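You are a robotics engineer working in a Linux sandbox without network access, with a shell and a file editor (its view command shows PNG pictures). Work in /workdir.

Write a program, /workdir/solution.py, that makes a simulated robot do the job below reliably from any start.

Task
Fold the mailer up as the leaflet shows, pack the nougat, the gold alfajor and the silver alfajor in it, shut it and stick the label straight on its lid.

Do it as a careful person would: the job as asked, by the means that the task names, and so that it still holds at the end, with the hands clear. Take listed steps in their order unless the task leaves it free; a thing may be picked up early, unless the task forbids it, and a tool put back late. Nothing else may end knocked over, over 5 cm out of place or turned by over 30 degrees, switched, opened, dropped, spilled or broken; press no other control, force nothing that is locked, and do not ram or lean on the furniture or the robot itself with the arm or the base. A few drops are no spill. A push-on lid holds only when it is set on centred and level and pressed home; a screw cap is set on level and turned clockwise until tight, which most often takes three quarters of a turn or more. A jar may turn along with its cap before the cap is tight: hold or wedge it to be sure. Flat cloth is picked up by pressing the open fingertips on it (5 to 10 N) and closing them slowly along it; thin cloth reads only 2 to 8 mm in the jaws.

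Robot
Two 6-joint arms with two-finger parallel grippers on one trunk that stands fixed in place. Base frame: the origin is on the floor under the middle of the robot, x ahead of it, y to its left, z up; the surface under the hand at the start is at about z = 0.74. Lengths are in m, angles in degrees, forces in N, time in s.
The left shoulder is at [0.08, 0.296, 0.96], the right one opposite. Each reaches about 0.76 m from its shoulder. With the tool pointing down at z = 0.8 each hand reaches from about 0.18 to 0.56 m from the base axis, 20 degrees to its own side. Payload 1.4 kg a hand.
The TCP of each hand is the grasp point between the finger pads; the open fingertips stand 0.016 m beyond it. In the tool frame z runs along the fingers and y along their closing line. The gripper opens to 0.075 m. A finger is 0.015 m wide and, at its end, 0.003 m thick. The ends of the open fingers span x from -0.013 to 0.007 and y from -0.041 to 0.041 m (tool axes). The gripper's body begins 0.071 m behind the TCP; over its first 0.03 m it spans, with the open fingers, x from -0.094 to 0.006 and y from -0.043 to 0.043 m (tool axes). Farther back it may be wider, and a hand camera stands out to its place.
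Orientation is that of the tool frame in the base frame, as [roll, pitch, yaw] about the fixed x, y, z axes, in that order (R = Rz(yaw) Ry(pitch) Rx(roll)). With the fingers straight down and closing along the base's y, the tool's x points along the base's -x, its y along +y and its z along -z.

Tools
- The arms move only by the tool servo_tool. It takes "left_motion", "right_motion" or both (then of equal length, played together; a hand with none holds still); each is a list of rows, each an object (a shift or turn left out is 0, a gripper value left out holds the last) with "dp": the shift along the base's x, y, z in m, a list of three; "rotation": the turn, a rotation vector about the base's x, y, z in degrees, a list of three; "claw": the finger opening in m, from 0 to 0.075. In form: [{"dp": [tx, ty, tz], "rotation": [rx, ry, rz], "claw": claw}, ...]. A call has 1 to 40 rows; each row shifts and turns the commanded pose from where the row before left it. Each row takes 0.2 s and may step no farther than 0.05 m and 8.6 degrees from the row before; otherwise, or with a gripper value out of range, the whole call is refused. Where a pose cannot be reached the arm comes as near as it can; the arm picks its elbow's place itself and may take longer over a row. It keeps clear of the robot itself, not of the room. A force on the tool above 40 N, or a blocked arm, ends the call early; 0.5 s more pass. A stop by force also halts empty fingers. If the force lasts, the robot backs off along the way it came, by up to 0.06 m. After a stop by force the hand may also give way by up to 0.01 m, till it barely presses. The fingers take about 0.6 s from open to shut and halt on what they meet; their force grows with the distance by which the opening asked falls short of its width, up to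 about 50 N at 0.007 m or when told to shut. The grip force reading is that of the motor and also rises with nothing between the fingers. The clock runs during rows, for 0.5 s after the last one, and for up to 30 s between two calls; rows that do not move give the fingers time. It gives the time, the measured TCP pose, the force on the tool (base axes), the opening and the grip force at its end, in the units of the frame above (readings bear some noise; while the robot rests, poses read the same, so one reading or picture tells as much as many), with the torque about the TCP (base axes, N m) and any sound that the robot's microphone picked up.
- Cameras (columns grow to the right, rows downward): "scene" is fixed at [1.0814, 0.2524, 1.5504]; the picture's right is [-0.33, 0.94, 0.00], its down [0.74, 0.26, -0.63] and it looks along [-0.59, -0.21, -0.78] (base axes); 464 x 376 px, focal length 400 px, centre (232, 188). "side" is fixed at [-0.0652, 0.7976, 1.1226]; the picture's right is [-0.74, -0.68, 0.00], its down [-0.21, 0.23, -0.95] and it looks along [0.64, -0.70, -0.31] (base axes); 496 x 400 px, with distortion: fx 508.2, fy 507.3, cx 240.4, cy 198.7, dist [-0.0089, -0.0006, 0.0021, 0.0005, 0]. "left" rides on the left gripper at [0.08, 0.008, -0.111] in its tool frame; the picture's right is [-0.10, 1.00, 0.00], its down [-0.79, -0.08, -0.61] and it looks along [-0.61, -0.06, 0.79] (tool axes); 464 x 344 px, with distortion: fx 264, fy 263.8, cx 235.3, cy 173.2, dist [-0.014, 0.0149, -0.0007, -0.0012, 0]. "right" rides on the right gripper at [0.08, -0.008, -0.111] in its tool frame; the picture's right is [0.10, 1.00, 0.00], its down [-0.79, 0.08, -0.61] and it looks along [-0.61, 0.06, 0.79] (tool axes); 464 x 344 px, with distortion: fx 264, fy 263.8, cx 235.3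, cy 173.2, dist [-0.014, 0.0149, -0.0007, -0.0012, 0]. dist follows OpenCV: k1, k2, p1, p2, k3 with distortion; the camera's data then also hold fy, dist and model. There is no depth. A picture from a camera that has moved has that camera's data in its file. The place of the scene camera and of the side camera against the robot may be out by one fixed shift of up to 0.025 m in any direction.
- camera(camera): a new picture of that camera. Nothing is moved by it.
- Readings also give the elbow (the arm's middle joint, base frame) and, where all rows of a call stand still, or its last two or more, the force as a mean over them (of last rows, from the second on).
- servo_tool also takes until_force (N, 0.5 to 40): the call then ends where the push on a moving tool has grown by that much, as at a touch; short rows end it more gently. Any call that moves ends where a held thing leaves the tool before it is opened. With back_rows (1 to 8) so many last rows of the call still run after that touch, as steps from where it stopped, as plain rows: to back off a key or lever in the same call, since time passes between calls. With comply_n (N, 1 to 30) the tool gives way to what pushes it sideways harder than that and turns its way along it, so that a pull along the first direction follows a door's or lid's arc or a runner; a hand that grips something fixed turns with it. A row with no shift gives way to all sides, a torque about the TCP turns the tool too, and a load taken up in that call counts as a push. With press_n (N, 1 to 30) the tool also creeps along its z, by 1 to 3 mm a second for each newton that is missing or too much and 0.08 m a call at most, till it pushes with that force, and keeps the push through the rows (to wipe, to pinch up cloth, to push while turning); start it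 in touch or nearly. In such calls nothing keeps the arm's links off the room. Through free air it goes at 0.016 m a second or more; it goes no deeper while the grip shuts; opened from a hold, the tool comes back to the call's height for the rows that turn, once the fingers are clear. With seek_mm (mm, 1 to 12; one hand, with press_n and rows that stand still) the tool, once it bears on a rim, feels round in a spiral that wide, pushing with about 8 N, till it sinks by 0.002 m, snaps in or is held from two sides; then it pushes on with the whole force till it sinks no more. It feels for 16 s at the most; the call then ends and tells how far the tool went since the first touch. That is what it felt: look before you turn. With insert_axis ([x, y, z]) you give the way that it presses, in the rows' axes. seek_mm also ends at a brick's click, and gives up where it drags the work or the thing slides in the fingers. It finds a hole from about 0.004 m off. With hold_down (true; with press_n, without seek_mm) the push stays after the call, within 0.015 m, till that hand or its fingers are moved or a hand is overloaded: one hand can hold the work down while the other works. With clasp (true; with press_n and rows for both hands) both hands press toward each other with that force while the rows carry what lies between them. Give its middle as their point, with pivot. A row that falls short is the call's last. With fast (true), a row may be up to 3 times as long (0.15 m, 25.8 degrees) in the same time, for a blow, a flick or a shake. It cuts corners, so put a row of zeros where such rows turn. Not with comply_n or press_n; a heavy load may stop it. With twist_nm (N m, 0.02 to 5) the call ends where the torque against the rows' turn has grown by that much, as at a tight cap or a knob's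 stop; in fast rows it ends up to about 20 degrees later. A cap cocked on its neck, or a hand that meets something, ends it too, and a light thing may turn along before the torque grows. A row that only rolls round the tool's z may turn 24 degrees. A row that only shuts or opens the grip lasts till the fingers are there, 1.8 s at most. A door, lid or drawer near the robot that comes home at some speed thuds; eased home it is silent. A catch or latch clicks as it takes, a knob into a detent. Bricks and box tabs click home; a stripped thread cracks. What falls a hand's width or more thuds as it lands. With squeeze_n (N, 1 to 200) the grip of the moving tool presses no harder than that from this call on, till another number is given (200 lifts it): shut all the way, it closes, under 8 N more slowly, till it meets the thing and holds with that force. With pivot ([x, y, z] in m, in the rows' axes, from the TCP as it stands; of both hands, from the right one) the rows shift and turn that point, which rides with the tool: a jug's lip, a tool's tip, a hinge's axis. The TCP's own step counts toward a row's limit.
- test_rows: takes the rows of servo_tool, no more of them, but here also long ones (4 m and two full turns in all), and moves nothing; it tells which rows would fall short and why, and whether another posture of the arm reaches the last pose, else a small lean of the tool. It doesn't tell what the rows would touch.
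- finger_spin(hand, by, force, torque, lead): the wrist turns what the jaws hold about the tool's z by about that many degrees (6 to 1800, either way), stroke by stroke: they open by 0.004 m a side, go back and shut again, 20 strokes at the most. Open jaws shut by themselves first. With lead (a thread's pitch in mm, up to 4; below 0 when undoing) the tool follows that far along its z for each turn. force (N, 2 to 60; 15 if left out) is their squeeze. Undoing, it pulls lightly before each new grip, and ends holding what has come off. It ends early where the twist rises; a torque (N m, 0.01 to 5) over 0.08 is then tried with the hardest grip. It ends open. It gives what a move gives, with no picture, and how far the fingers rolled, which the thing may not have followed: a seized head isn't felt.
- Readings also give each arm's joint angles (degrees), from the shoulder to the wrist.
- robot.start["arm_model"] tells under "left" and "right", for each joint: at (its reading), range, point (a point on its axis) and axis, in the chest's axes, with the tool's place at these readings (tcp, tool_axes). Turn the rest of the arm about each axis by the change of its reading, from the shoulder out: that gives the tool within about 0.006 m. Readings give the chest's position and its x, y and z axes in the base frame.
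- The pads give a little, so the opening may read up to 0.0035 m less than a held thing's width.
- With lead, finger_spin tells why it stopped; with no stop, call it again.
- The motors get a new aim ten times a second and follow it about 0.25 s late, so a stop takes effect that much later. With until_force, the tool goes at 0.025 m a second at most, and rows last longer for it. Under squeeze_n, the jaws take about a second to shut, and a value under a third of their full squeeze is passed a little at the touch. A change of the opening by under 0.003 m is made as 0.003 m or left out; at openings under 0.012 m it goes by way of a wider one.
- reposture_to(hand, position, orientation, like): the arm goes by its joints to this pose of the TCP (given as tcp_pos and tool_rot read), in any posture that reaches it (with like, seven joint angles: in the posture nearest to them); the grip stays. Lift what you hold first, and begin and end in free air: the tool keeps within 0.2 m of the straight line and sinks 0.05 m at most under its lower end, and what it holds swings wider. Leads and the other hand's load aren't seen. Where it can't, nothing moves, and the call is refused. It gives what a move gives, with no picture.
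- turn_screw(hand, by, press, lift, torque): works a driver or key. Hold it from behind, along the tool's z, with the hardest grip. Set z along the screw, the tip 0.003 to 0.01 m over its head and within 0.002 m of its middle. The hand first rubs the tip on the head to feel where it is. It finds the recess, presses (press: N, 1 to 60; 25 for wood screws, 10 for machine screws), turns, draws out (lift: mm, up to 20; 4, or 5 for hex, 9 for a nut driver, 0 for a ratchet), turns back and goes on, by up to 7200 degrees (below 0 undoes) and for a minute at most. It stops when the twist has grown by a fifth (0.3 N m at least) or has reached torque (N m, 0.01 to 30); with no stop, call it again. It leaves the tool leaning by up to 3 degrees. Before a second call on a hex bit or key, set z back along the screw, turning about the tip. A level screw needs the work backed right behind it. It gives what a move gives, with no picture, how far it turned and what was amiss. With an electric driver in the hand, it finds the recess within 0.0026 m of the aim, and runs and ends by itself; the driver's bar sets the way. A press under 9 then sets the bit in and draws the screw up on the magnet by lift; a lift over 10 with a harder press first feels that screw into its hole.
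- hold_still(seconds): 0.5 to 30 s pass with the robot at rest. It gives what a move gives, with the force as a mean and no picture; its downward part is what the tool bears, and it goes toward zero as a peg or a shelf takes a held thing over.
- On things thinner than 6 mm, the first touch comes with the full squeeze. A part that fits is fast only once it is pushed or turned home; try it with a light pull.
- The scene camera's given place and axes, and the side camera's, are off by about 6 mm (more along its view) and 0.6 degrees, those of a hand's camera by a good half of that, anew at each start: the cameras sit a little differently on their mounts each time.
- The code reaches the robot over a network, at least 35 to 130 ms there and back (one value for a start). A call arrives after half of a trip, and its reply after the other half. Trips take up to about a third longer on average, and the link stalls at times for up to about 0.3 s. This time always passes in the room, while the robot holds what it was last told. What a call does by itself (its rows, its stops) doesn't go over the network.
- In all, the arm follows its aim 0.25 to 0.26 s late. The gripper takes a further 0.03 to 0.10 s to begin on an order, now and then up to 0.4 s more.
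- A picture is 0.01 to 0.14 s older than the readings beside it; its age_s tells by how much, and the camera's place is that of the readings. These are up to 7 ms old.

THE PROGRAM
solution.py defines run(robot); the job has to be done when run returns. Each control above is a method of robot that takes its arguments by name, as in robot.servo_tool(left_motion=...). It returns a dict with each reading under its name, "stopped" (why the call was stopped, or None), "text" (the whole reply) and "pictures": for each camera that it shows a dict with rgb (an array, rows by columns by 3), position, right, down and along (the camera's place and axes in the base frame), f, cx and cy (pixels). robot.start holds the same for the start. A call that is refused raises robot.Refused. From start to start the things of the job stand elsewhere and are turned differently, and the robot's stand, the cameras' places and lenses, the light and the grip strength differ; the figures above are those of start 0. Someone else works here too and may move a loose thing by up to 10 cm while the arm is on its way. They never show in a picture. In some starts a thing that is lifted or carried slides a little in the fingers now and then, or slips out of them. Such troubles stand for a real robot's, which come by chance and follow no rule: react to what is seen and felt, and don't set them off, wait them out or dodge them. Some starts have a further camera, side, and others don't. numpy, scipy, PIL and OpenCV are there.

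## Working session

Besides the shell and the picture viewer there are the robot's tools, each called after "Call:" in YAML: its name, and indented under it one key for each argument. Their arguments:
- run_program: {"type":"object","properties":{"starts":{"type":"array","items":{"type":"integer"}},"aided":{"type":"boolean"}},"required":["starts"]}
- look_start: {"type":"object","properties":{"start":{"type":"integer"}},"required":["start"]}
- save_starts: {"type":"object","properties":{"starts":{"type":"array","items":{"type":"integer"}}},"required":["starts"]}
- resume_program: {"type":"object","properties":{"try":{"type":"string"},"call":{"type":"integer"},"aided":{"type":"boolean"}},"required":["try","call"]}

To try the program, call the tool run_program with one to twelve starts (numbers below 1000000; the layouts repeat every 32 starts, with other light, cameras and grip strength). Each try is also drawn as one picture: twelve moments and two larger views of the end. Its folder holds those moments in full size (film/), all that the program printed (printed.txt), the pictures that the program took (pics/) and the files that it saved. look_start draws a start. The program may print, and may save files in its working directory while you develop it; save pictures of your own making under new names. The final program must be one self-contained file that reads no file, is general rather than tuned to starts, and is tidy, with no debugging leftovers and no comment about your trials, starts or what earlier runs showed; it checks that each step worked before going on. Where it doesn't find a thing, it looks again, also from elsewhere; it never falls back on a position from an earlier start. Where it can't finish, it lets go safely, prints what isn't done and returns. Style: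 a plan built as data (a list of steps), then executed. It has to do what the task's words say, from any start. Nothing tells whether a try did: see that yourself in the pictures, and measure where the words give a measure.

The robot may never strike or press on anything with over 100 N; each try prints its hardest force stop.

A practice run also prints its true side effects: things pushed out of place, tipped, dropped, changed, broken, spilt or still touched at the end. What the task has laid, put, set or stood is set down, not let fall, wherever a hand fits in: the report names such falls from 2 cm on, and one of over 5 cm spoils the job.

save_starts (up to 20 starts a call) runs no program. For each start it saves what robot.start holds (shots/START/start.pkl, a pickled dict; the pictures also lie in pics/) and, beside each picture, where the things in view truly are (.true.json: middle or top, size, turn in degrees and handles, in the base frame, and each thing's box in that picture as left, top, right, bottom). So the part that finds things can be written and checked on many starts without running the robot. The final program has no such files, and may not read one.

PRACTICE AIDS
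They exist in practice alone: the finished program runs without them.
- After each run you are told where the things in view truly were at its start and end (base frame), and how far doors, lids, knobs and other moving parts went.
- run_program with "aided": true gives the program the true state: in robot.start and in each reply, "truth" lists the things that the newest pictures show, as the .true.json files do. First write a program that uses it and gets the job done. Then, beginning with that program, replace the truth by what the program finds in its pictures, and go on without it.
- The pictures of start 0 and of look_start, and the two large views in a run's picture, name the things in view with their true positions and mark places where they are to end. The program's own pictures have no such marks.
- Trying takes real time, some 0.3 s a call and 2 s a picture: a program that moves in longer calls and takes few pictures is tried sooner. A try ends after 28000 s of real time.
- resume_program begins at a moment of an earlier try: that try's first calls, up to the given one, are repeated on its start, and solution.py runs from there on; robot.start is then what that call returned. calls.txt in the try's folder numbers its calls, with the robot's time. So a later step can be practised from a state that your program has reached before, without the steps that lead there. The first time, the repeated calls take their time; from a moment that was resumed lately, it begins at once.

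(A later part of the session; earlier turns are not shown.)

```bash
cd /workdir; cat src/a_geom.py src/b_model.py src/d_robot.py
```

```text
import copy
import math

import cv2
import numpy as np
from scipy.optimize import least_squares
from scipy.spatial.transform import Rotation

# ---------------------------------------------------------------- geometry

EX, EY, EZ = np.eye(3)


def vec(*a):
    return np.array(a, float)


def unit(v):
    v = np.asarray(v, float)
    return v / max(np.linalg.norm(v), 1e-12)


def skew(v):
    return np.array([[0, -v[2], v[1]], [v[2], 0, -v[0]], [-v[1], v[0], 0]])


def rot_exp(v):
    """Rotation matrix of a rotation vector in radians."""
    angle = math.sqrt(v[0] * v[0] + v[1] * v[1] + v[2] * v[2])
    if angle < 1e-12:
        return np.eye(3)
    k = skew(v) / angle
    return np.eye(3) + math.sin(angle) * k + (1 - math.cos(angle)) * (k @ k)


def rot_log(r):
    return cv2.Rodrigues(np.ascontiguousarray(r))[0].ravel() if np.trace(r) < 2.99 else \
        0.5 * vec(r[2, 1] - r[1, 2], r[0, 2] - r[2, 0], r[1, 0] - r[0, 1])


def rot(axis, degrees):
    """Rotation about an axis, or an array of them for an array of angles."""
    k, angle = skew(unit(axis)), np.radians(degrees)[..., None, None]
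    return np.eye(3) + np.sin(angle) * k + (1 - np.cos(angle)) * (k @ k)


def turned(r, v):
    return (r @ np.asarray(v, float)[..., None])[..., 0]


def pose(p=(0, 0, 0), r=np.eye(3)):
    """A pose from a place and axes, or an array of poses from arrays of them."""
    p = np.asarray(p, float)
    t = np.zeros(np.broadcast_shapes(p.shape[:-1], r.shape[:-2]) + (4, 4))
    t[..., :3, :3], t[..., :3, 3], t[..., 3, 3] = r, p, 1
    return t


def inv(t):
    return pose(-t[:3, :3].T @ t[:3, 3], t[:3, :3].T)


def apply(t, points):
    return np.asarray(points, float) @ t[:3, :3].T + t[:3, 3]


def turn_about(point, axis, degrees):
    r = rot(axis, degrees)
    return pose(point - turned(r, point), r)


def gap(a, b):
    """Shift and rotation vector that lead from pose a to pose b."""
    return np.r_[b[:3, 3] - a[:3, 3], rot_log(b[:3, :3] @ a[:3, :3].T)]


def nudge(t, d):
    return pose(t[:3, 3] + d[:3], rot_exp(d[3:]) @ t[:3, :3])


def yaw_of(t):
    return math.degrees(math.atan2(t[1, 0], t[0, 0]))


def wrap(degrees, period=360.0):
    return (degrees + period / 2) % period - period / 2


DOWN = np.diag([-1.0, 1.0, -1.0])


class Chain:
    """Kinematics of one arm, from the model that the robot gives; angles in radians."""

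    JOINTS = [0, 1, 3, 4, 5, 6]

    def __init__(self, model, chest):
        self.at = np.radians(model["at"])[self.JOINTS]
        self.low, self.high = np.radians(model["range"])[self.JOINTS].T
        self.points = np.array(model["point"])[self.JOINTS] + chest
        self.axes = np.array([unit(a) for a in np.array(model["axis"])[self.JOINTS]])
        u, _, vt = np.linalg.svd(np.array(model["tool_axes"]).T)
        self.tool = pose(np.array(model["tcp"]) + chest, u @ vt)
        wrist = self.points[5] + self.axes[5] * ((self.points[4] - self.points[5]) @ self.axes[5])
        self.wrist = apply(inv(self.tool), wrist)
        self.bones = np.linalg.norm(np.diff([*self.points[1:4], wrist], axis=0), axis=1)
        self.sense = np.where([1, 0, 0, 0, 1, 1], -self.axes[0, 2], 1)
        self.zero = np.zeros(6)
        self.zero = self.at - self.postures(self.tool)[0]

    def postures(self, tools):
        """Joint angles for an array of poses, with the places of shoulder, elbow and both wrist motors.
        Beyond the arm's reach the elbow's angle goes on falling."""
        x, y, z = np.moveaxis(tools[..., :3, :3], -1, 0)
        wrist = tools[..., :3, 3] + turned(tools[..., :3, :3], self.wrist)
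        azimuth = np.arctan2(wrist[..., 1] - self.points[0, 1], wrist[..., 0] - self.points[0, 0])
        ahead = np.stack([np.cos(azimuth), np.sin(azimuth), 0 * azimuth], -1)
        aside = np.cross(EZ, ahead)
        pitch = np.arctan2((z * ahead).sum(-1), -z[..., 2])
        along = ahead * np.sin(pitch)[..., None] - EZ * np.cos(pitch)[..., None]
        shoulder = self.points[0] * (1, 1, 0) + EZ * self.points[1, 2] + ahead * np.linalg.norm((self.points[1] - self.points[0])[:2])
        upper, fore, short = self.bones
        span = wrist - short * along - shoulder
        cosine = ((span ** 2).sum(-1) - upper ** 2 - fore ** 2) / (2 * upper * fore)
        bend = np.arccos(np.clip(cosine, -1, 1))
        rise = np.arctan2((span * ahead).sum(-1), span[..., 2]) - np.arctan2(fore * np.sin(bend), upper + fore * np.cos(bend))
        elbow = shoulder + upper * (ahead * np.sin(rise)[..., None] + EZ * np.cos(rise)[..., None])
        fifth = np.cross(along, aside)
        q = np.stack([-azimuth, rise, bend - 6 * np.maximum(cosine - 1, 0), np.pi - pitch - rise - bend,
                      np.arcsin(np.clip((z * aside).sum(-1), -1, 1)), np.arctan2(-(fifth * y).sum(-1), -(fifth * x).sum(-1))], -1)
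        return q * self.sense + self.zero, np.stack([shoulder, elbow, shoulder + span, wrist + 0.075 * fifth], -2)

    def tools(self, q):
        """The tool's poses for an array of joint angles."""
        out = self.tool
        for i in reversed(range(6)):
            out = turn_about(self.points[i], self.axes[i], np.degrees(q[..., i] - self.at[i])) @ out
        return out

    def frames(self, q):
        """Point and axis of each joint, and the tool's pose."""
        r, t = np.eye(3), np.zeros(3)
        points, axes = np.empty((6, 3)), np.empty((6, 3))
        for i in range(6):
            points[i], axes[i] = r @ self.points[i] + t, r @ self.axes[i]
            step = rot_exp(self.axes[i] * (q[i] - self.at[i]))
            t = t + r @ (self.points[i] - step @ self.points[i])
            r = r @ step
        return points, axes, pose(t, r) @ self.tool

    def forward(self, q):
        return self.frames(q)[2]

    def jacobian(self, q):
        points, axes, tool = self.frames(q)
        return np.vstack([np.cross(axes, tool[:3, 3] - points).T, axes.T]), tool

    def load(self, q):
        """The torque of the arm's own weight about each joint, in N m."""
        points, axes, tool = self.frames(q)
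        centres = [(points[1] + points[2]) / 2, (points[2] + points[3]) / 2, points[4], points[5], apply(tool, (-0.04, 0, -0.1))]
        weights = 9.81 * vec(1.47, 0.98, 0.47, 0.4, 0.7)
        torque = np.zeros(6)
        for j in range(1, 6):
            arm = weights[j - 1:] @ (centres[j - 1:] - points[j])
            torque[j] = arm[0] * axes[j, 1] - arm[1] * axes[j, 0]
        return torque

    def inverse(self, target, q, limits=(-np.inf, np.inf), rounds=40):
        """Joint angles nearest to the target pose, and what is left of the way in m."""
        weight = vec(1, 1, 1, 0.2, 0.2, 0.2)
        q = np.array(q, float)
        for _ in range(rounds):
            jac, tool = self.jacobian(q)
            error = gap(tool, target) * weight
            if np.linalg.norm(error) < 2e-5:
                break
            jac = jac * weight[:, None]
            step = np.linalg.solve(jac.T @ jac + 1e-4 * np.eye(6), jac.T @ error)
            pinned = (q + step < limits[0]) & (q <= limits[0]) | (q + step > limits[1]) & (q >= limits[1])
            if pinned.any():
                jac = jac * ~pinned
                step = np.linalg.solve(jac.T @ jac + 1e-4 * np.eye(6), jac.T @ error)
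            q = np.clip(q + step / max(1.0, np.abs(step).max() / 0.4), *limits)
            if np.abs(step).max() < 1e-5:
                break
        return q, float(np.linalg.norm(error))


# ---------------------------------------------------------------- the mailer's shape
# Its frame: origin in the middle of the base, x toward the lid, y to the left, z up.

CARD = 0.003
HALF_DEPTH, HALF_WIDTH, HEIGHT = 0.054, 0.0833, 0.0727
LID_HINGE, FLAP_HINGE = HALF_DEPTH + HEIGHT, 0.2311
SIDES = {"left": 1, "right": -1}


def blank_panels():
    """Each panel of the flat blank: parent, a point of its crease, the way it extends, outline."""

    def mirrored(half):
        return half + [(u, -v) for u, v in reversed(half) if v]

    slot = [(0.0175, 0.074), (0.0395, 0.074), (0.0395, 0.0785), (0.0175, 0.0785)]
    ear = [(0.0565, 0.080), (0.1245, 0.080), (0.1228, 0.105), (0.110, 0.1288), (0.061, 0.1288), (0.0572, 0.125)]
    inner = [(0.052, 0.1631), (0.0505, 0.2335), (0.038, 0.2335), (0.037, 0.2375), (0.020, 0.2375), (0.019, 0.2335)]
    wing = [(0.128, 0.0723), (0.226, 0.0723), (0.203, 0.135), (0.173, 0.135), (0.160, 0.126), (0.148, 0.114),
            (0.139, 0.102), (0.133, 0.090)]
    panels = {
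        "base": (None, (0, 0), (1, 0), mirrored([(-HALF_DEPTH, HALF_WIDTH), (HALF_DEPTH, HALF_WIDTH)])),
        "front": ("base", (-HALF_DEPTH, 0), (-1, 0), mirrored(
            [(-0.1155, 0), (-0.1185, 0.0078), (-0.1264, 0.011), (-0.1264, 0.080), (-HALF_DEPTH, 0.080)])),
        "back": ("base", (HALF_DEPTH, 0), (1, 0), mirrored([(HALF_DEPTH, 0.080), (LID_HINGE, 0.080)])),
        "lid": ("back", (LID_HINGE, 0), (1, 0), mirrored([(LID_HINGE, 0.0723), (FLAP_HINGE, 0.0723)])),
        "flap": ("lid", (FLAP_HINGE, 0), (1, 0), mirrored(
            [(FLAP_HINGE, 0.0665), (0.278, 0.0665), (0.288, 0.0638), (0.295, 0.0565), (0.2977, 0.0465)])),
    }
    holes = []
    for side, s in SIDES.items():
        parts = {
            "front ear": ("front", 0.080, [(-u, v) for u, v in ear]),
            "back ear": ("back", 0.080, ear),
            "outer": ("base", HALF_WIDTH, [(-0.0555, HALF_WIDTH), (0.0555, HALF_WIDTH), (0.0555, 0.1563), (-0.0555, 0.1563)]),
            "top": (side + " outer", 0.1563, [(-0.052, 0.1563), (0.052, 0.1563), (0.052, 0.1631), (-0.052, 0.1631)]),
            "inner": (side + " top", 0.1631, inner + [(-u, v) for u, v in reversed(inner)]),
            "wing": ("lid", 0.0723, wing),
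        }
        for part, (parent, crease, outline) in parts.items():
            panels[side + " " + part] = (parent, (0, s * crease), (0, s), [(u, s * v) for u, v in outline])
        holes += [[(k * u, s * v) for u, v in slot] for k in (1, -1)]
    return panels, holes


PANELS, SLOTS = blank_panels()
NAMES = list(PANELS)
INDEX = {name: i for i, name in enumerate(NAMES)}
PARENT = [INDEX.get(PANELS[n][0], -1) for n in NAMES]
OUTLINES = [np.array([corner + (0,) for corner in PANELS[n][3]], float) for n in NAMES]
CREASE_POINT = np.array([PANELS[n][1] + (0,) for n in NAMES], float)
CREASE_AXIS = np.array([np.cross(PANELS[n][2] + (0,), EZ) for n in NAMES])


def carried_by():
    """[i, j] tells whether folding crease j moves panel i."""
    table = np.zeros((len(NAMES), len(NAMES)), bool)
    for i in range(len(NAMES)):
        j = i
        while j > 0:
            table[i, j] = True
            j = PARENT[j]
    return table


CARRIED = carried_by()
MAP_ORIGIN, MAP_STEP = vec(-0.135, -0.245), 0.0005


def panel_map():
    """The flat blank as a raster of panel numbers, -1 beside it."""
    image = np.full((981, 881), 255, np.uint8)
    for value, outline in [(i, PANELS[n][3]) for i, n in enumerate(NAMES)] + [(255, s) for s in SLOTS]:
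        cv2.fillPoly(image, [np.round((np.array(outline) - MAP_ORIGIN) / MAP_STEP * 8).astype(np.int32)], value, shift=3)
    return image.astype(np.int8)


PANEL_MAP = panel_map()


def outline_samples(step=0.004):
    """Points along every panel's outline: panel number, point and outward normal in the flat blank."""
    owner, points, normals = [], [], []
    for i, outline, inward in [(i, PANELS[n][3], 1) for i, n in enumerate(NAMES)] + [(0, s, -1) for s in SLOTS]:
        corners = np.array(outline)
        following = np.roll(corners, -1, 0)
        sense = inward * np.sign(np.sum(corners[:, 0] * following[:, 1] - corners[:, 1] * following[:, 0]))
        for a, b in zip(corners, following):
            count = int(np.linalg.norm(b - a) / step)
            along = unit(b - a)
            for k in range(count):
                owner.append(i)
                points.append([*(a + (b - a) * (k + 0.5) / count), 0])
                normals.append([sense * along[1], -sense * along[0], 0])
    return np.array(owner), np.array(points), np.array(normals)


EDGE_OWNER, EDGE_POINT, EDGE_NORMAL = outline_samples()


class Mailer:
    """Where the mailer is and how far each crease is folded, in degrees."""

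    def __init__(self, frame, angles=None):
        self.frame = frame
        self.angles = np.zeros(len(NAMES)) if angles is None else np.array(angles, float)

    def __getitem__(self, name):
        return self.angles[INDEX[name]]

    def folded(self, changes):
        other = Mailer(self.frame.copy(), self.angles)
        for name, angle in changes.items():
            other.angles[INDEX[name]] = angle
        return other

    def moved(self, motion):
        return Mailer(motion @ self.frame, self.angles)

    def poses(self):
        """For each panel, the transform from the flat blank into the base frame."""
        out = [self.frame]
        for i in range(1, len(NAMES)):
            out.append(out[PARENT[i]] @ turn_about(CREASE_POINT[i], CREASE_AXIS[i], self.angles[i]))
        return np.array(out)

    def point(self, panel, u, v, w=0.0):
        return apply(self.poses()[INDEX[panel]], (u, v, w))


def cast(poses, eye, targets):
    """For rays from the eye through the targets: the first panel met (-1 for none) and how far along."""
    first, reach = np.full(len(targets), -1), np.full(len(targets), np.inf)
    for i, panel in enumerate(poses):
        origin = (eye - panel[:3, 3]) @ panel[:3, :3]
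        rays = (targets - eye) @ panel[:3, :3]
        t = -origin[2] / np.where(np.abs(rays[:, 2]) < 1e-9, 1e-9, rays[:, 2])
        cell = np.clip(np.round((origin[:2] + t[:, None] * rays[:, :2] - MAP_ORIGIN) / MAP_STEP), 0, (880, 980)).astype(int)
        hit = (PANEL_MAP[cell[:, 1], cell[:, 0]] == i) & (t > 0) & (t < reach)
        first[hit], reach[hit] = i, t[hit]
    return first, reach


# ---------------------------------------------------------------- the robot

TABLE = 0.74
TIP = 0.016
FRICTION = np.radians([0.41, 0.32, 0.48, 1.0, 0.92, 0.93])
FRICTION_PER_LOAD = np.radians([0, 0.14, 0.13, 0.14, 0, 0])
SCATTER = np.radians([0.12, 0.2, 0.3, 0.3, 0.15, 0.15])
BACKLASH = np.radians([0.13, 0.10, 0.06, 0.17, 0.12, 0.14])
STIFFNESS = vec(80, 80, 80, 10, 10, 10)
ROW_TIME = 0.2


class Unfinished(Exception):
    """A step could not be done."""


class Stop:
    """A point of a hand's path: its pose, its jaw opening, the force that it exerts at a spot of the tool,
    and what its fingers may touch. The pose may be an array of candidates."""

    def __init__(self, tool, claw=None, force=(0, 0, 0), touch=(), spot=(0, 0, TIP)):
        self.tool, self.claw, self.force, self.touch, self.spot = tool, claw, np.asarray(force, float), touch, spot

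    def load(self):
        return np.r_[self.force, self.spot]

    def but(self, shift=(0, 0, 0), **changes):
        other = copy.copy(self)
        other.__dict__.update(changes)
        other.tool = pose(other.tool[..., :3, 3] + shift, other.tool[..., :3, :3])
        return other

    def carried(self, motion):
        return self.but(tool=motion @ self.tool)

    def back(self, distance):
        """Drawn back along the fingers, without force."""
        return self.but(self.tool[..., :3, 2] * -np.asarray(distance)[..., None], force=np.zeros(3))


class Hand:
    """One arm: what its motors read, where it was told to be, and where its tool truly is."""

    def __init__(self, name, start):
        self.name, self.side = name, SIDES[name]
        self.chain = Chain(start["arm_model"][name], np.array(start["chest position"]))
        self.offset = np.zeros(6)
        self.lean = np.zeros(6)
        self.habit = np.tile([1.0, 0.0], (6, 1))
        self.habit_doubt = np.tile(np.diag([0.15, math.radians(0.25)]) ** 2, (6, 1, 1))
        self.calibrated = False
        self.read(start)
        self.aim = self.reading.copy()
        self.goal = self.tool()
        self.claw, self.load, self.touch = self.opening, np.zeros(6), ()
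        self.mount = self.nominal_mount = inv(self.reading) @ View(start["pictures"][name]).given

    def read(self, reply):
        name = self.name
        turn = Rotation.from_euler("xyz", reply[name + "_tool_rot"], degrees=True).as_matrix()
        self.reading = pose(reply[name + "_tcp_pos"], turn)
        self.motor = self.chain.inverse(self.reading, np.radians(reply[name + "_joint angles"])[Chain.JOINTS], rounds=3)[0]
        self.opening = float(reply[name + "_grip_width"])
        self.wrench = np.r_[reply[name + "_contact_force"], reply[name + "_torque"]]

    def joints(self):
        return self.motor + self.offset - BACKLASH * self.lean

    def tool(self):
        return self.chain.forward(self.joints())

    def limits(self, spare=0.0):
        low = self.chain.low + self.offset + 0.035
        low[2] = max(low[2], math.radians(21))
        return low + spare, self.chain.high + self.offset - 0.035 - spare

    def solve(self, target, seed=None, spare=0.0):
        """True joint angles for a pose, and by how much it is missed; spare keeps them off their limits."""
        limits = self.limits(spare)
        return self.chain.inverse(target, np.clip(self.chain.postures(target)[0], *limits) if seed is None else seed, limits)

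    def band(self, q):
        return FRICTION + FRICTION_PER_LOAD * np.abs(self.chain.load(q))

    def lead(self, q, lean):
        """How far a command has to be ahead of the motors to keep them going that way."""
        return self.habit[:, 0] * self.band(q) * lean + self.habit[:, 1]

    def asked(self):
        return self.chain.inverse(self.aim, self.motor)[0]

    def learn(self, moved):
        """Adapts the friction's size and bias to how far the joints trail after a move through free air."""
        miss = self.asked() - self.motor - self.lead(self.motor, self.lean)
        for j, band in enumerate(self.band(self.motor)):
            if moved[j] and abs(miss[j]) < 0.02:
                slope = vec(band * self.lean[j], 1)
                spread = self.habit_doubt[j] @ slope
                gain = spread / (slope @ spread + SCATTER[j] ** 2)
                self.habit[j] += gain * miss[j]
                self.habit_doubt[j] -= 0.9 * np.outer(gain, spread)

    def held(self):
        """The stop at which the hand was last told to stay."""
        return Stop(self.goal, self.claw, self.load[:3], self.touch, self.load[3:])

    def command(self, q, lean, load):
        """The pose to ask for, so that the joints rest at q when they come from the side of lean and exert the load."""
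        jac, tool = self.chain.jacobian(q)
        torques = jac.T @ np.r_[load[:3], np.cross(tool[:3, :3] @ load[3:], load[:3])]
        wanted = q - self.offset + BACKLASH * lean + self.lead(q, lean) + torques / STIFFNESS
        return self.chain.forward(np.clip(wanted, self.chain.low + 0.006, self.chain.high - 0.006))

    def push(self):
        """The force that the tool exerts, as far as the joints' lag shows it while they move."""
        torque = STIFFNESS * (self.asked() - self.motor - self.lead(self.motor, self.lean))
        weight = 1 / (STIFFNESS * SCATTER)
        return np.linalg.lstsq(self.chain.jacobian(self.motor)[0][:3].T * weight[:, None], torque * weight, rcond=None)[0]


def between(a, b, share):
    return nudge(a, gap(a, b) * share)


class Rig:
    """Moves the hands along paths of true tool poses and takes pictures whose poses are corrected."""

    def __init__(self, robot):
        self.robot = robot
        self.hands = {name: Hand(name, robot.start) for name in SIDES}
        self.left, self.right = self.hands["left"], self.hands["right"]
        self.fixed = [name for name in ("scene", "side") if name in robot.start["pictures"]]
        self.fixed_pose = {}
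        self.card_green = {}
        self.reply = robot.start

    def take(self, reply):
        self.reply = reply
        for hand in self.hands.values():
            hand.read(reply)
        return reply

    def play(self, commands, claws=None, **options):
        """Sends commanded poses, one a row, as many for each hand. Tells whether all rows ran."""
        rows = {hand: [] for hand in commands}
        last = {hand: hand.aim for hand in commands}
        for k in range(len(next(iter(commands.values())))):
            steps = {hand: gap(last[hand], poses[k]) for hand, poses in commands.items()}
            parts = int(max(max(np.linalg.norm(d[:3]) / 0.048, np.linalg.norm(d[3:]) / 0.145) for d in steps.values())) + 1
            for hand, d in steps.items():
                for _ in range(parts):
                    row = {"dp": (d[:3] / parts).tolist(), "rotation": np.degrees(d[3:] / parts).tolist()}
                    if claws and hand in claws:
                        hand.claw = row["claw"] = float(np.clip(claws[hand][k], 0, 0.075))
                    rows[hand].append(row)
                last[hand] = commands[hand][k]
        count = len(next(iter(rows.values())))
        for first in range(0, count, 40):
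            motions = {hand.name + "_motion": part[first:first + 40] for hand, part in rows.items()}
            reply = self.take(self.robot.servo_tool(**motions, **options))
            if reply["stopped"] or "out of reach" in reply["text"]:
                trace("cut short", reply["stopped"], [line for line in reply["text"].split("\n") if "reach" in line])  #dev
                for hand in commands:
                    self.anchor(hand)
                return False
        for hand in commands:
            hand.aim = last[hand]
        return True

    def anchor(self, hand):
        """Commands the pose where the hand is, after a call that ended at an unknown point of its rows."""
        hand.aim, hand.goal, hand.load = hand.reading.copy(), hand.tool(), np.zeros(6)
        turn = Rotation.from_matrix(hand.aim[:3, :3]).as_euler("xyz", degrees=True)
        self.take(self.robot.reposture_to(hand=hand.name, position=hand.aim[:3, 3].tolist(), orientation=turn.tolist()))

    def follow(self, tracks, rest=1, jaws=True, **options):
        """Runs tracks of rows (true joint angles, opening, load), leading each joint by its friction."""
        commands, claws = {}, {}
        for hand, track in tracks.items():
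            track = track + track[-1:] * rest
            lean, before, commands[hand] = hand.lean.copy(), hand.joints(), []
            for q, _, load in track:
                moving = np.abs(q - before) > 0.002
                lean = np.where(moving, np.sign(q - before), lean)
                before = np.where(moving, q, before)
                commands[hand].append(hand.command(q, lean, load))
            claws[hand] = [claw for _, claw, _ in track]
            hand.lean, hand.goal, hand.load = lean, hand.chain.forward(track[-1][0]), track[-1][2]
        return self.play(commands, claws if jaws else None, **options)

    def move(self, paths, speed=0.12, free=False, **options):
        """Takes each hand through its stops: on straight lines, or by its joints where free."""
        paths = {hand: path if isinstance(path, list) else [path] for hand, path in paths.items()}
        legs = max(len(path) for path in paths.values())
        tracks = {hand: [] for hand in paths}
        at = {}
        for hand in paths:
            begin = hand.held() if hand.load[:3].any() else Stop(hand.tool(), hand.claw)
            at[hand] = (begin, hand.solve(begin.tool, hand.joints())[0])
        for leg in range(legs):
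            ends, count = {}, 1
            for hand, path in paths.items():
                (begin, q), end = at[hand], path[min(leg, len(path) - 1)]
                q_end, miss = hand.solve(end.tool, None if free else q)
                if miss > 0.002:  #dev
                    trace("miss", hand.name, round(miss, 4), np.degrees(q_end).round())  #dev
                ends[hand] = (end.but(claw=begin.claw if end.claw is None else end.claw), q_end)
                way = gap(begin.tool, end.tool)
                way = max(np.linalg.norm(way[:3]), 0.2 * np.linalg.norm(way[3:]), 0.2 * np.abs(q_end - q).max())
                count = max(count, math.ceil(way / (speed * ROW_TIME)), math.ceil(np.linalg.norm(end.force - begin.force) / 4))
            shares = np.arange(1, count + 1) / count
            if leg == legs - 1 and speed > 0.05:
                shares = np.r_[shares[:-1], 1 - 0.45 / count, 1 - 0.12 / count, 1]
            for hand in paths:
                (begin, q), (end, q_end) = at[hand], ends[hand]
                for share in shares:
                    q = at[hand][1] + (q_end - at[hand][1]) * share if free else hand.solve(between(begin.tool, end.tool, share), q)[0]
                    tracks[hand].append((q, begin.claw + (end.claw - begin.claw) * share, begin.load() + (end.load() - begin.load()) * share))
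                at[hand] = (end, q)
        for hand, path in paths.items():
            hand.touch = path[-1].touch
        done = self.follow(tracks, **options)
        if done and free:
            for hand, track in tracks.items():
                hand.learn(np.abs(track[-1][0] - track[-6:][0][0]) > 0.03)
        return done

    def grip(self, hand, opening, **options):
        """Moves the jaws alone."""
        self.play({hand: [hand.aim] * 3}, {hand: [opening] * 3}, **options)

    def wait(self, seconds):
        self.take(self.robot.hold_still(seconds=seconds))

    def settle(self, hands, within=0.001, tries=3):
        """Corrects what friction has left between the hands and their goals."""
        for _ in range(tries):
            off = [h for h in hands if np.linalg.norm(gap(h.tool(), h.goal)[:3]) > within]
            if not off:
                return
            commands = {}
            for hand in off:
                error = hand.solve(hand.goal, hand.joints())[0] - hand.joints()
                wrong = np.abs(error) > 0.0015
                turning = wrong & (error * hand.lean <= 0)
                hand.lean = np.where(turning, np.sign(error), hand.lean)
                lead, needed = hand.asked() - hand.motor, hand.lead(hand.motor, hand.lean)
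                lead = np.where(turning, needed + 2 * BACKLASH * hand.lean, np.where(wrong, (lead + needed) / 2, lead))
                wanted = np.clip(hand.motor + lead + error * wrong, hand.chain.low + 0.006, hand.chain.high - 0.006)
                commands[hand] = [hand.chain.forward(wanted)] * 2
            self.play(commands)

    def view(self, name, picture=None):
        """A picture from a camera, with its best known pose and the robot marked as hiding what it covers."""
        view = View(picture or self.robot.camera(camera=name)["pictures"][name])
        own = self.hands.get(name)
        if own:
            view.motor, view.lean = own.motor.copy(), own.lean.copy()
            points, axes, tool = own.chain.frames(own.joints())
            camera = tool @ own.mount
            jac = np.vstack([np.cross(axes, camera[:3, 3] - points).T, axes.T])
            doubt = np.radians([0.12, 0.12, 0.15, 0.2, 0.2, 0.25] if own.calibrated else [1.5, 1.5, 1.5, 2, 2, 4])
            floor = [0.0005] * 3 + [0.001] * 3 if own.calibrated else [0.004] * 3 + [0.005] * 3
            view.expect(camera, jac @ np.diag(doubt ** 2) @ jac.T + np.diag(floor) ** 2)
        elif name in self.fixed_pose:
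            view.expect(*self.fixed_pose[name])
        for hand in self.hands.values():
            points, _, tool = hand.chain.frames(hand.joints())
            exact = hand.calibrated and (own or name in self.fixed_pose)
            margin = 0.003 if exact and hand is own else 0.006 if exact or hand is own else 0.015
            for piece in gripper_pieces(hand.opening)[:-3 if hand is own else None]:
                view.hide(apply(tool, piece), margin)
            if hand is not own:
                for a, b in ((1, 2), (2, 3), (3, 5), (4, 5)):
                    view.hide(np.array([points[a], points[b], points[b] + 1e-3]), 0.045)
        if name not in self.card_green and card_colour(view) is not None:
            self.card_green[name] = card_colour(view)
        view.card_green = self.card_green.get(name, view.card_green)
        view.name = name
        return view
```

```bash
cd /workdir; cat src/f_plan.py src/g_job.py
```

```text
# ---------------------------------------------------------------- keeping clear

def gripper_balls():
    """Balls that fill the shut gripper: centres in the tool frame, radii, and the side of the finger (or 0)."""
    balls = []
    heights, backs, fronts, thicknesses = np.array(FINGER_SECTIONS)[::-1].T
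    for z in (0.0145, 0.009, 0.002, -0.007, -0.018, -0.031, -0.046, -0.066):
        back, front, radius = (np.interp(z, heights, part) for part in (backs, fronts, thicknesses / 2))
        for x in np.linspace(back + radius, front - radius, 2 if z > -0.01 else 3 if z > -0.05 else 4):
            balls += [(x, s * radius, z, radius, s) for s in (1, -1)]
    balls += [(x, y, -0.085, 0.016, 0) for x in (-0.083, -0.045, -0.007) for y in (-0.029, 0.029)]
    balls += [(-0.044, 0, -0.12, 0.035, 0), (-0.044, 0, -0.166, 0.04, 0), (0.015, 0, -0.128, 0.016, 0), (0.055, 0, -0.128, 0.016, 0)]
    balls += [(0.095, y, -0.119, 0.022, 0) for y in (-0.008, 0.008)]
    balls = np.array(balls)
    return balls[:, :3], balls[:, 3], balls[:, 4]


BALL_CENTRE, BALL_RADIUS, BALL_SIDE = gripper_balls()
ARM_BALLS = np.array([(0, 0, 0, 1), (0, 0, 1, 0), (0, 0.25, 0.75, 0), (0, 0.5, 0.5, 0), (0, 0.75, 0.25, 0), (0, 1, 0, 0)])
RADII = np.r_[BALL_RADIUS, 0.04, 0.045, 0.04, 0.04, 0.045, 0.055]
ON_FINGER = np.r_[BALL_SIDE != 0, np.zeros(len(ARM_BALLS), bool)]
ON_TIP = ON_FINGER & (np.resize(BALL_CENTRE[:, 2], len(RADII)) > -0.035)
ROOM = np.r_[np.clip(0.2 * (np.linalg.norm(BALL_CENTRE - EZ * TIP, axis=1) - 0.007), 0, 0.016), [0.02] * len(ARM_BALLS)]
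COARSE = (RADII > 0.009) | (np.arange(len(RADII)) % 6 < 2)
TRUNK = (pose((0, 0, 0.9)), vec(0.06, 0.06, 0.5))
PEDESTAL = (pose((0, 0, 0.5)), vec(0.146, 0.45, 0.35))


def panel_boxes():
    """Boxes that fill the panels of the flat blank: name, panel number, pose and half sizes."""
    boxes = []
    for i, name in enumerate(NAMES):
        low, high = OUTLINES[i].min(0), OUTLINES[i].max(0)
        if name.endswith("wing"):
            side = np.sign(low[1])
            low[0], high[0] = 0.168, 0.218
            boxes.append((name + " root", i, pose((0.1645, side * 0.1, 0), rot(EZ, side * 50)), vec(0.03, 0.02, CARD / 2)))
        boxes.append((name, i, pose((low + high) / 2), (high - low + EZ * CARD) / 2))
    return boxes


PANEL_BOXES = panel_boxes()


def solids_of(mailer):
    """The panels that stand off the table, as boxes by name: pose and half sizes."""
    poses = mailer.poses()
    return {name: (poses[i] @ place, halves) for name, i, place, halves in PANEL_BOXES
            if poses[i, 2, 2] < 0.999 or poses[i, 2, 3] > TABLE + 0.01}


def posed_balls(hand, tools, claw):
    """Centres of an arm's balls for an array of poses, and how far its joints go into their last degrees."""
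    q, bones = hand.chain.postures(tools)
    centres = (BALL_CENTRE + np.outer(BALL_SIDE, EY) * np.asarray(claw)[..., None, None] / 2) @ np.swapaxes(tools[..., :3, :3], -1, -2) + tools[..., None, :3, 3]
    low, high = hand.limits(0.15)
    return np.concatenate([centres, ARM_BALLS @ bones], -2), np.maximum(np.maximum(low - q, q - high), 0) / 0.13


def crowding(centres, solids, touch, extra=0.0):
    """For each ball, how much of the room it should have is taken: 0 for none, 1 where it runs into something."""
    room = ROOM + extra
    taken = (room - (centres[..., 2] - RADII - TABLE)) / (room + 0.008) * ~(ON_FINGER & ("table" in touch))
    if solids:
        frames, halves = (np.array(part) for part in zip(*solids.values()))
        axes = frames[:, :3, :3].transpose(1, 2, 0).reshape(3, -1).astype(np.float32)
        origins = np.einsum("bji,bj->ib", frames[:, :3, :3], frames[:, :3, 3]).astype(np.float32)
        beyond = np.abs((centres.astype(np.float32) @ axes).reshape(*centres.shape[:-1], 3, -1) - origins) - halves.T.astype(np.float32)
        distance = np.sqrt((np.maximum(beyond, 0) ** 2).sum(-2)) + np.minimum(beyond.max(-2), 0) - RADII[:, None]
        allowed = ON_FINGER[:, None] & np.array([name in touch for name in solids])
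        wanted = np.where(allowed, 0, np.asarray(room)[..., None] + 0.004)
        share = (wanted - distance) / (wanted + np.where(allowed, 0.006, 0.001))
        taken = np.maximum(taken, (share * ~(ON_TIP[:, None] & ("all" in touch))).max(-1))
    return np.maximum(taken, 0)


def widened(centres, tools, claw):
    """The balls with the jaws wide open, as the robot takes them when it keeps clear of itself."""
    sides = np.r_[BALL_SIDE, np.zeros(len(ARM_BALLS))][:, None]
    return centres + sides * (tools[..., :3, 1] * (0.0375 - np.asarray(claw)[..., None] / 2))[..., None, :]


def cramping(wide):
    """The same against the robot's pedestal."""
    beyond = np.abs(wide[..., :len(BALL_SIDE), :] - PEDESTAL[0][:3, 3]) - PEDESTAL[1]
    distance = np.linalg.norm(np.maximum(beyond, 0), axis=-1) + np.minimum(beyond.max(-1), 0) - BALL_RADIUS
    return np.maximum((0.04 - distance + np.where(BALL_SIDE == 0, 0.008, 0.02)) / 0.025, 0).max(-1, keepdims=True)


def jostling(one, other, extra=0.0):
    """The same between the two arms."""
    one, other = one[..., COARSE, :], other[..., COARSE, :]
    squared = (one ** 2).sum(-1)[..., None] + (other ** 2).sum(-1)[..., None, :] - 2 * one @ np.swapaxes(other, -1, -2)
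    distance = np.sqrt(np.maximum(squared, 0)) - RADII[COARSE] - RADII[COARSE, None]
    return np.maximum((0.03 + extra - distance.min(-1)) / (0.03 + extra), 0)


class Moment:
    """A moment of a planned action: its phase, the mailer's shape, and the stops of the hands that move."""

    def __init__(self, phase, mailer, stops):
        self.phase, self.mailer, self.stops = phase, mailer, stops


def judge(script, solids, still):
    """The cost of a list of moments, and its worst tightness: beyond 1 it cannot be run. Still are hands that stay put."""
    cost, worst, placed = 0, 0, {}
    wide = {hand: posed_balls(hand, hand.tool(), 0.075)[0] for hand in still}
    for moment in script:
        around, parts = {**solids, **solids_of(moment.mailer)}, []
        for hand, stop in moment.stops.items():
            centres, strain = posed_balls(hand, stop.tool, stop.claw)
            placed[hand] = (centres, stop.touch)
            wide[hand] = widened(centres, stop.tool, stop.claw)
            parts += [strain, cramping(wide[hand])]
        parts += [crowding(centres, around, touch) for centres, touch in placed.values()]
        if len(wide) == 2:
            parts.append(jostling(*wide.values()))
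        for part in parts:
            cost = cost + part.max(-1) ** 2 + 0.1 * (part ** 2).sum(-1)
            worst = np.maximum(worst, part.max(-1))
        if judge.verbose and max(p.max() for p in parts) > judge.verbose:  #dev
            trace("  key", moment.phase, [h.name for h in moment.stops], [(round(float(p.max()), 2), int(p.argmax())) for p in parts], culprits(placed, around))  #dev
    return cost, worst


judge.verbose = False  #dev
RANDOM = np.random.default_rng(1)


def choose(rate, ranges, rounds=6, count=160):
    """The parameters within their ranges that rate best. A range is (low, high) or (low, liked, high)."""
    low, high = (np.array([r[k] for r in ranges.values()], float) for k in (0, -1))
    liked = np.array([r[1] if len(r) == 3 else np.nan for r in ranges.values()])
    trial = RANDOM.uniform(low, high, (2 * count, len(low)))
    for _ in range(rounds):
        cost, worst = rate(dict(zip(ranges, trial.T)))
        cost = cost + np.nansum(((trial - liked) / (high - low + 1e-9)) ** 2, 1)
        order = np.argsort(cost)[:count // 8]
        elite, best = trial[order], (float(cost[order[0]]), float(worst[order[0]]), dict(zip(ranges, trial[order[0]])))
        parents = elite[RANDOM.integers(len(elite), size=(3, count))]
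        fresh = (parents[0] + elite[0]) / 2 + 0.6 * (parents[1] - parents[2]) + RANDOM.normal(0, 0.025, parents[0].shape) * (high - low)
        trial = np.vstack([elite[:4], np.clip(fresh, low, high)])
    return best


def route(hand, stop, other, solids):
    """Stops that take a hand to this one by its joints, round everything; None if there is no such way."""
    begin, end = hand.joints(), hand.solve(stop.tool)[0]
    claw = max(hand.opening, stop.claw or 0)
    still = posed_balls(other, other.tool(), 0.075)[0]
    shares = np.linspace(0, 1, 25)
    blend = np.array([np.interp(shares, (0, 0.33, 0.67, 1), row) for row in np.eye(4)]).T
    extra = 0.015 * np.minimum(np.minimum(shares, 1 - shares) * 5, 1)[:, None]

    def corners(p):
        bulge = np.stack(list(p.values()), -1).reshape(-1, 2, 6)
        return np.linspace(begin, end, 4) + np.pad(bulge, ((0, 0), (1, 1), (0, 0)))

    def tightness(q):
        tools = hand.chain.tools(q)
        centres, strain = posed_balls(hand, tools, claw)
        wide = widened(centres, tools, claw)
        taken = np.maximum(crowding(centres, solids, (), extra).max(-1), jostling(wide, still, 2 * extra).max(-1))
        return np.maximum(taken, np.maximum(strain.max(-1), cramping(wide)[..., 0]) * 0.8)

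    def rate(p):
        q = corners(p)
        taken = tightness(blend @ q)
        taken = taken - np.maximum(np.maximum(direct[0] * (1 - shares * 8), direct[-1] * (shares * 8 - 7)) - 0.3, 0)
        return (np.maximum(taken, 0) ** 3).sum(1) + 0.15 * np.linalg.norm(np.diff(q, axis=1), axis=2).sum(1), taken[:, 1:-1].max(1)

    direct = tightness(begin + (end - begin) * shares[:, None])
    if direct.max() < 0.25:
        return [stop]
    for span in (0.3, 0.7):
        cost, worst, p = choose(rate, {k: (-span, 0, span) for k in range(12)}, 6, 48)
        if worst < 0.8:
            return [stop.but(tool=tool) for tool in hand.chain.tools(corners(p)[0, 1:3])] + [stop]
    trace("no route", hand.name, worst, direct.round(1))  #dev
    return None


# ---------------------------------------------------------------- the job's state

class Job:
    """What is known of the mailer and the things round it, and the moves that every step needs."""

    def __init__(self, rig):
        self.rig, self.mailer = rig, None
        self.fixtures = {"trunk": TRUNK}
        self.kept = []

    def other(self, hand):
        return self.rig.left if hand is self.rig.right else self.rig.right

    def solids(self):
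        return dict(self.fixtures)

    def overhang(self):
        return self.edge - apply(self.mailer.frame, (-LID_HINGE, 0, 0))[0]

    def place_for_blank(self):
        return pose(EX * (self.overhang() - 0.03)) @ self.mailer.frame

    def look(self, unsure=None, shift=0.006, turn=2.0, reach=16):
        """Brings the mailer's place and creases up to date; unsure gives creases and the angles that they may have."""
        views = [self.rig.view(name) for name in self.rig.fixed[:1] + list(SIDES)]
        slack = {name: 2.5 for name in NAMES[1:] if abs(self.mailer[name]) > 1}
        for name, angles in (unsure or {}).items():
            expected = self.mailer[name]
            self.mailer = min((self.mailer.folded({name: angle}) for angle in [expected, *angles]),
                              key=lambda shape: mismatch(views, shape) + 3e-6 * abs(shape[name] - expected))
            slack[name] = 8
        fit = Fit(views, self.mailer, shift, turn, slack).run(reach)
        self.mailer = fit.mailer
        report(self, fit)  #dev
        return fit

    def travel(self, stops):
        """Takes the hands to these stops through free air, one after the other."""
        waiting = list(stops)
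        for _ in range(4):
            around = {**self.solids(), **solids_of(self.mailer)}
            for hand in waiting[:]:
                way = route(hand, stops[hand], self.other(hand), around)
                if way and self.rig.move({hand: way}, 0.25, free=True):
                    waiting.remove(hand)
            if not waiting:
                return
            aside = self.other(waiting[0])
            way = aside not in self.kept and route(aside, parked(aside), waiting[0], around)
            if way:
                self.rig.move({aside: way}, 0.25, free=True)
                waiting += [aside] if aside in stops and aside not in waiting else []
        raise Unfinished("no free way for the hands")

    def play(self, script, phases, speed, **options):
        """Runs the moments of these phases."""
        moments = [moment for moment in script if moment.phase in phases.split()]
        paths = {hand: [] for moment in moments for hand in moment.stops}
        for moment in moments:
            for hand, path in paths.items():
                path.append(moment.stops.get(hand, path[-1] if path else hand.held()))
        done = self.rig.move(paths, speed, **options)
        show_move(self, phases, paths)  #dev
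        return done

    def plan(self, action):
        """The best way of doing an action: its tightness, its parameters and its hands."""
        plans = []
        for way in action.ways(self):
            plans.append((*choose(lambda p: judge(action.script(self, p, *way), self.solids(), self.kept), action.ranges(self, *way)), way))
            if plans[-1][1] < 0.65:
                break
        cost, worst, p, way = min(plans, key=lambda plan: plan[0])
        show_plan(self, action, plans, cost, worst, p, way)  #dev
        return worst, p, way

    def approach(self, action):
        """Plans an action, takes the hands to its start and looks again. Returns its script, and its way."""
        worst, p, way = self.plan(action)
        if worst > 1.3:
            raise Unfinished("the hands cannot get at it")
        starts = action.script(self, p, *way)[0].stops
        idle = [hand for hand in self.rig.hands.values() if hand not in starts and hand not in self.kept]
        self.travel({**{hand: parked(hand) for hand in idle if np.linalg.norm(gap(hand.goal, parked(hand).tool)) > 0.01}, **starts})
        self.look()
        return lambda: action.script(self, p, *way), way

    def perform(self, action):
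        script, way = self.approach(action)
        action.run(self, script, *way)
```

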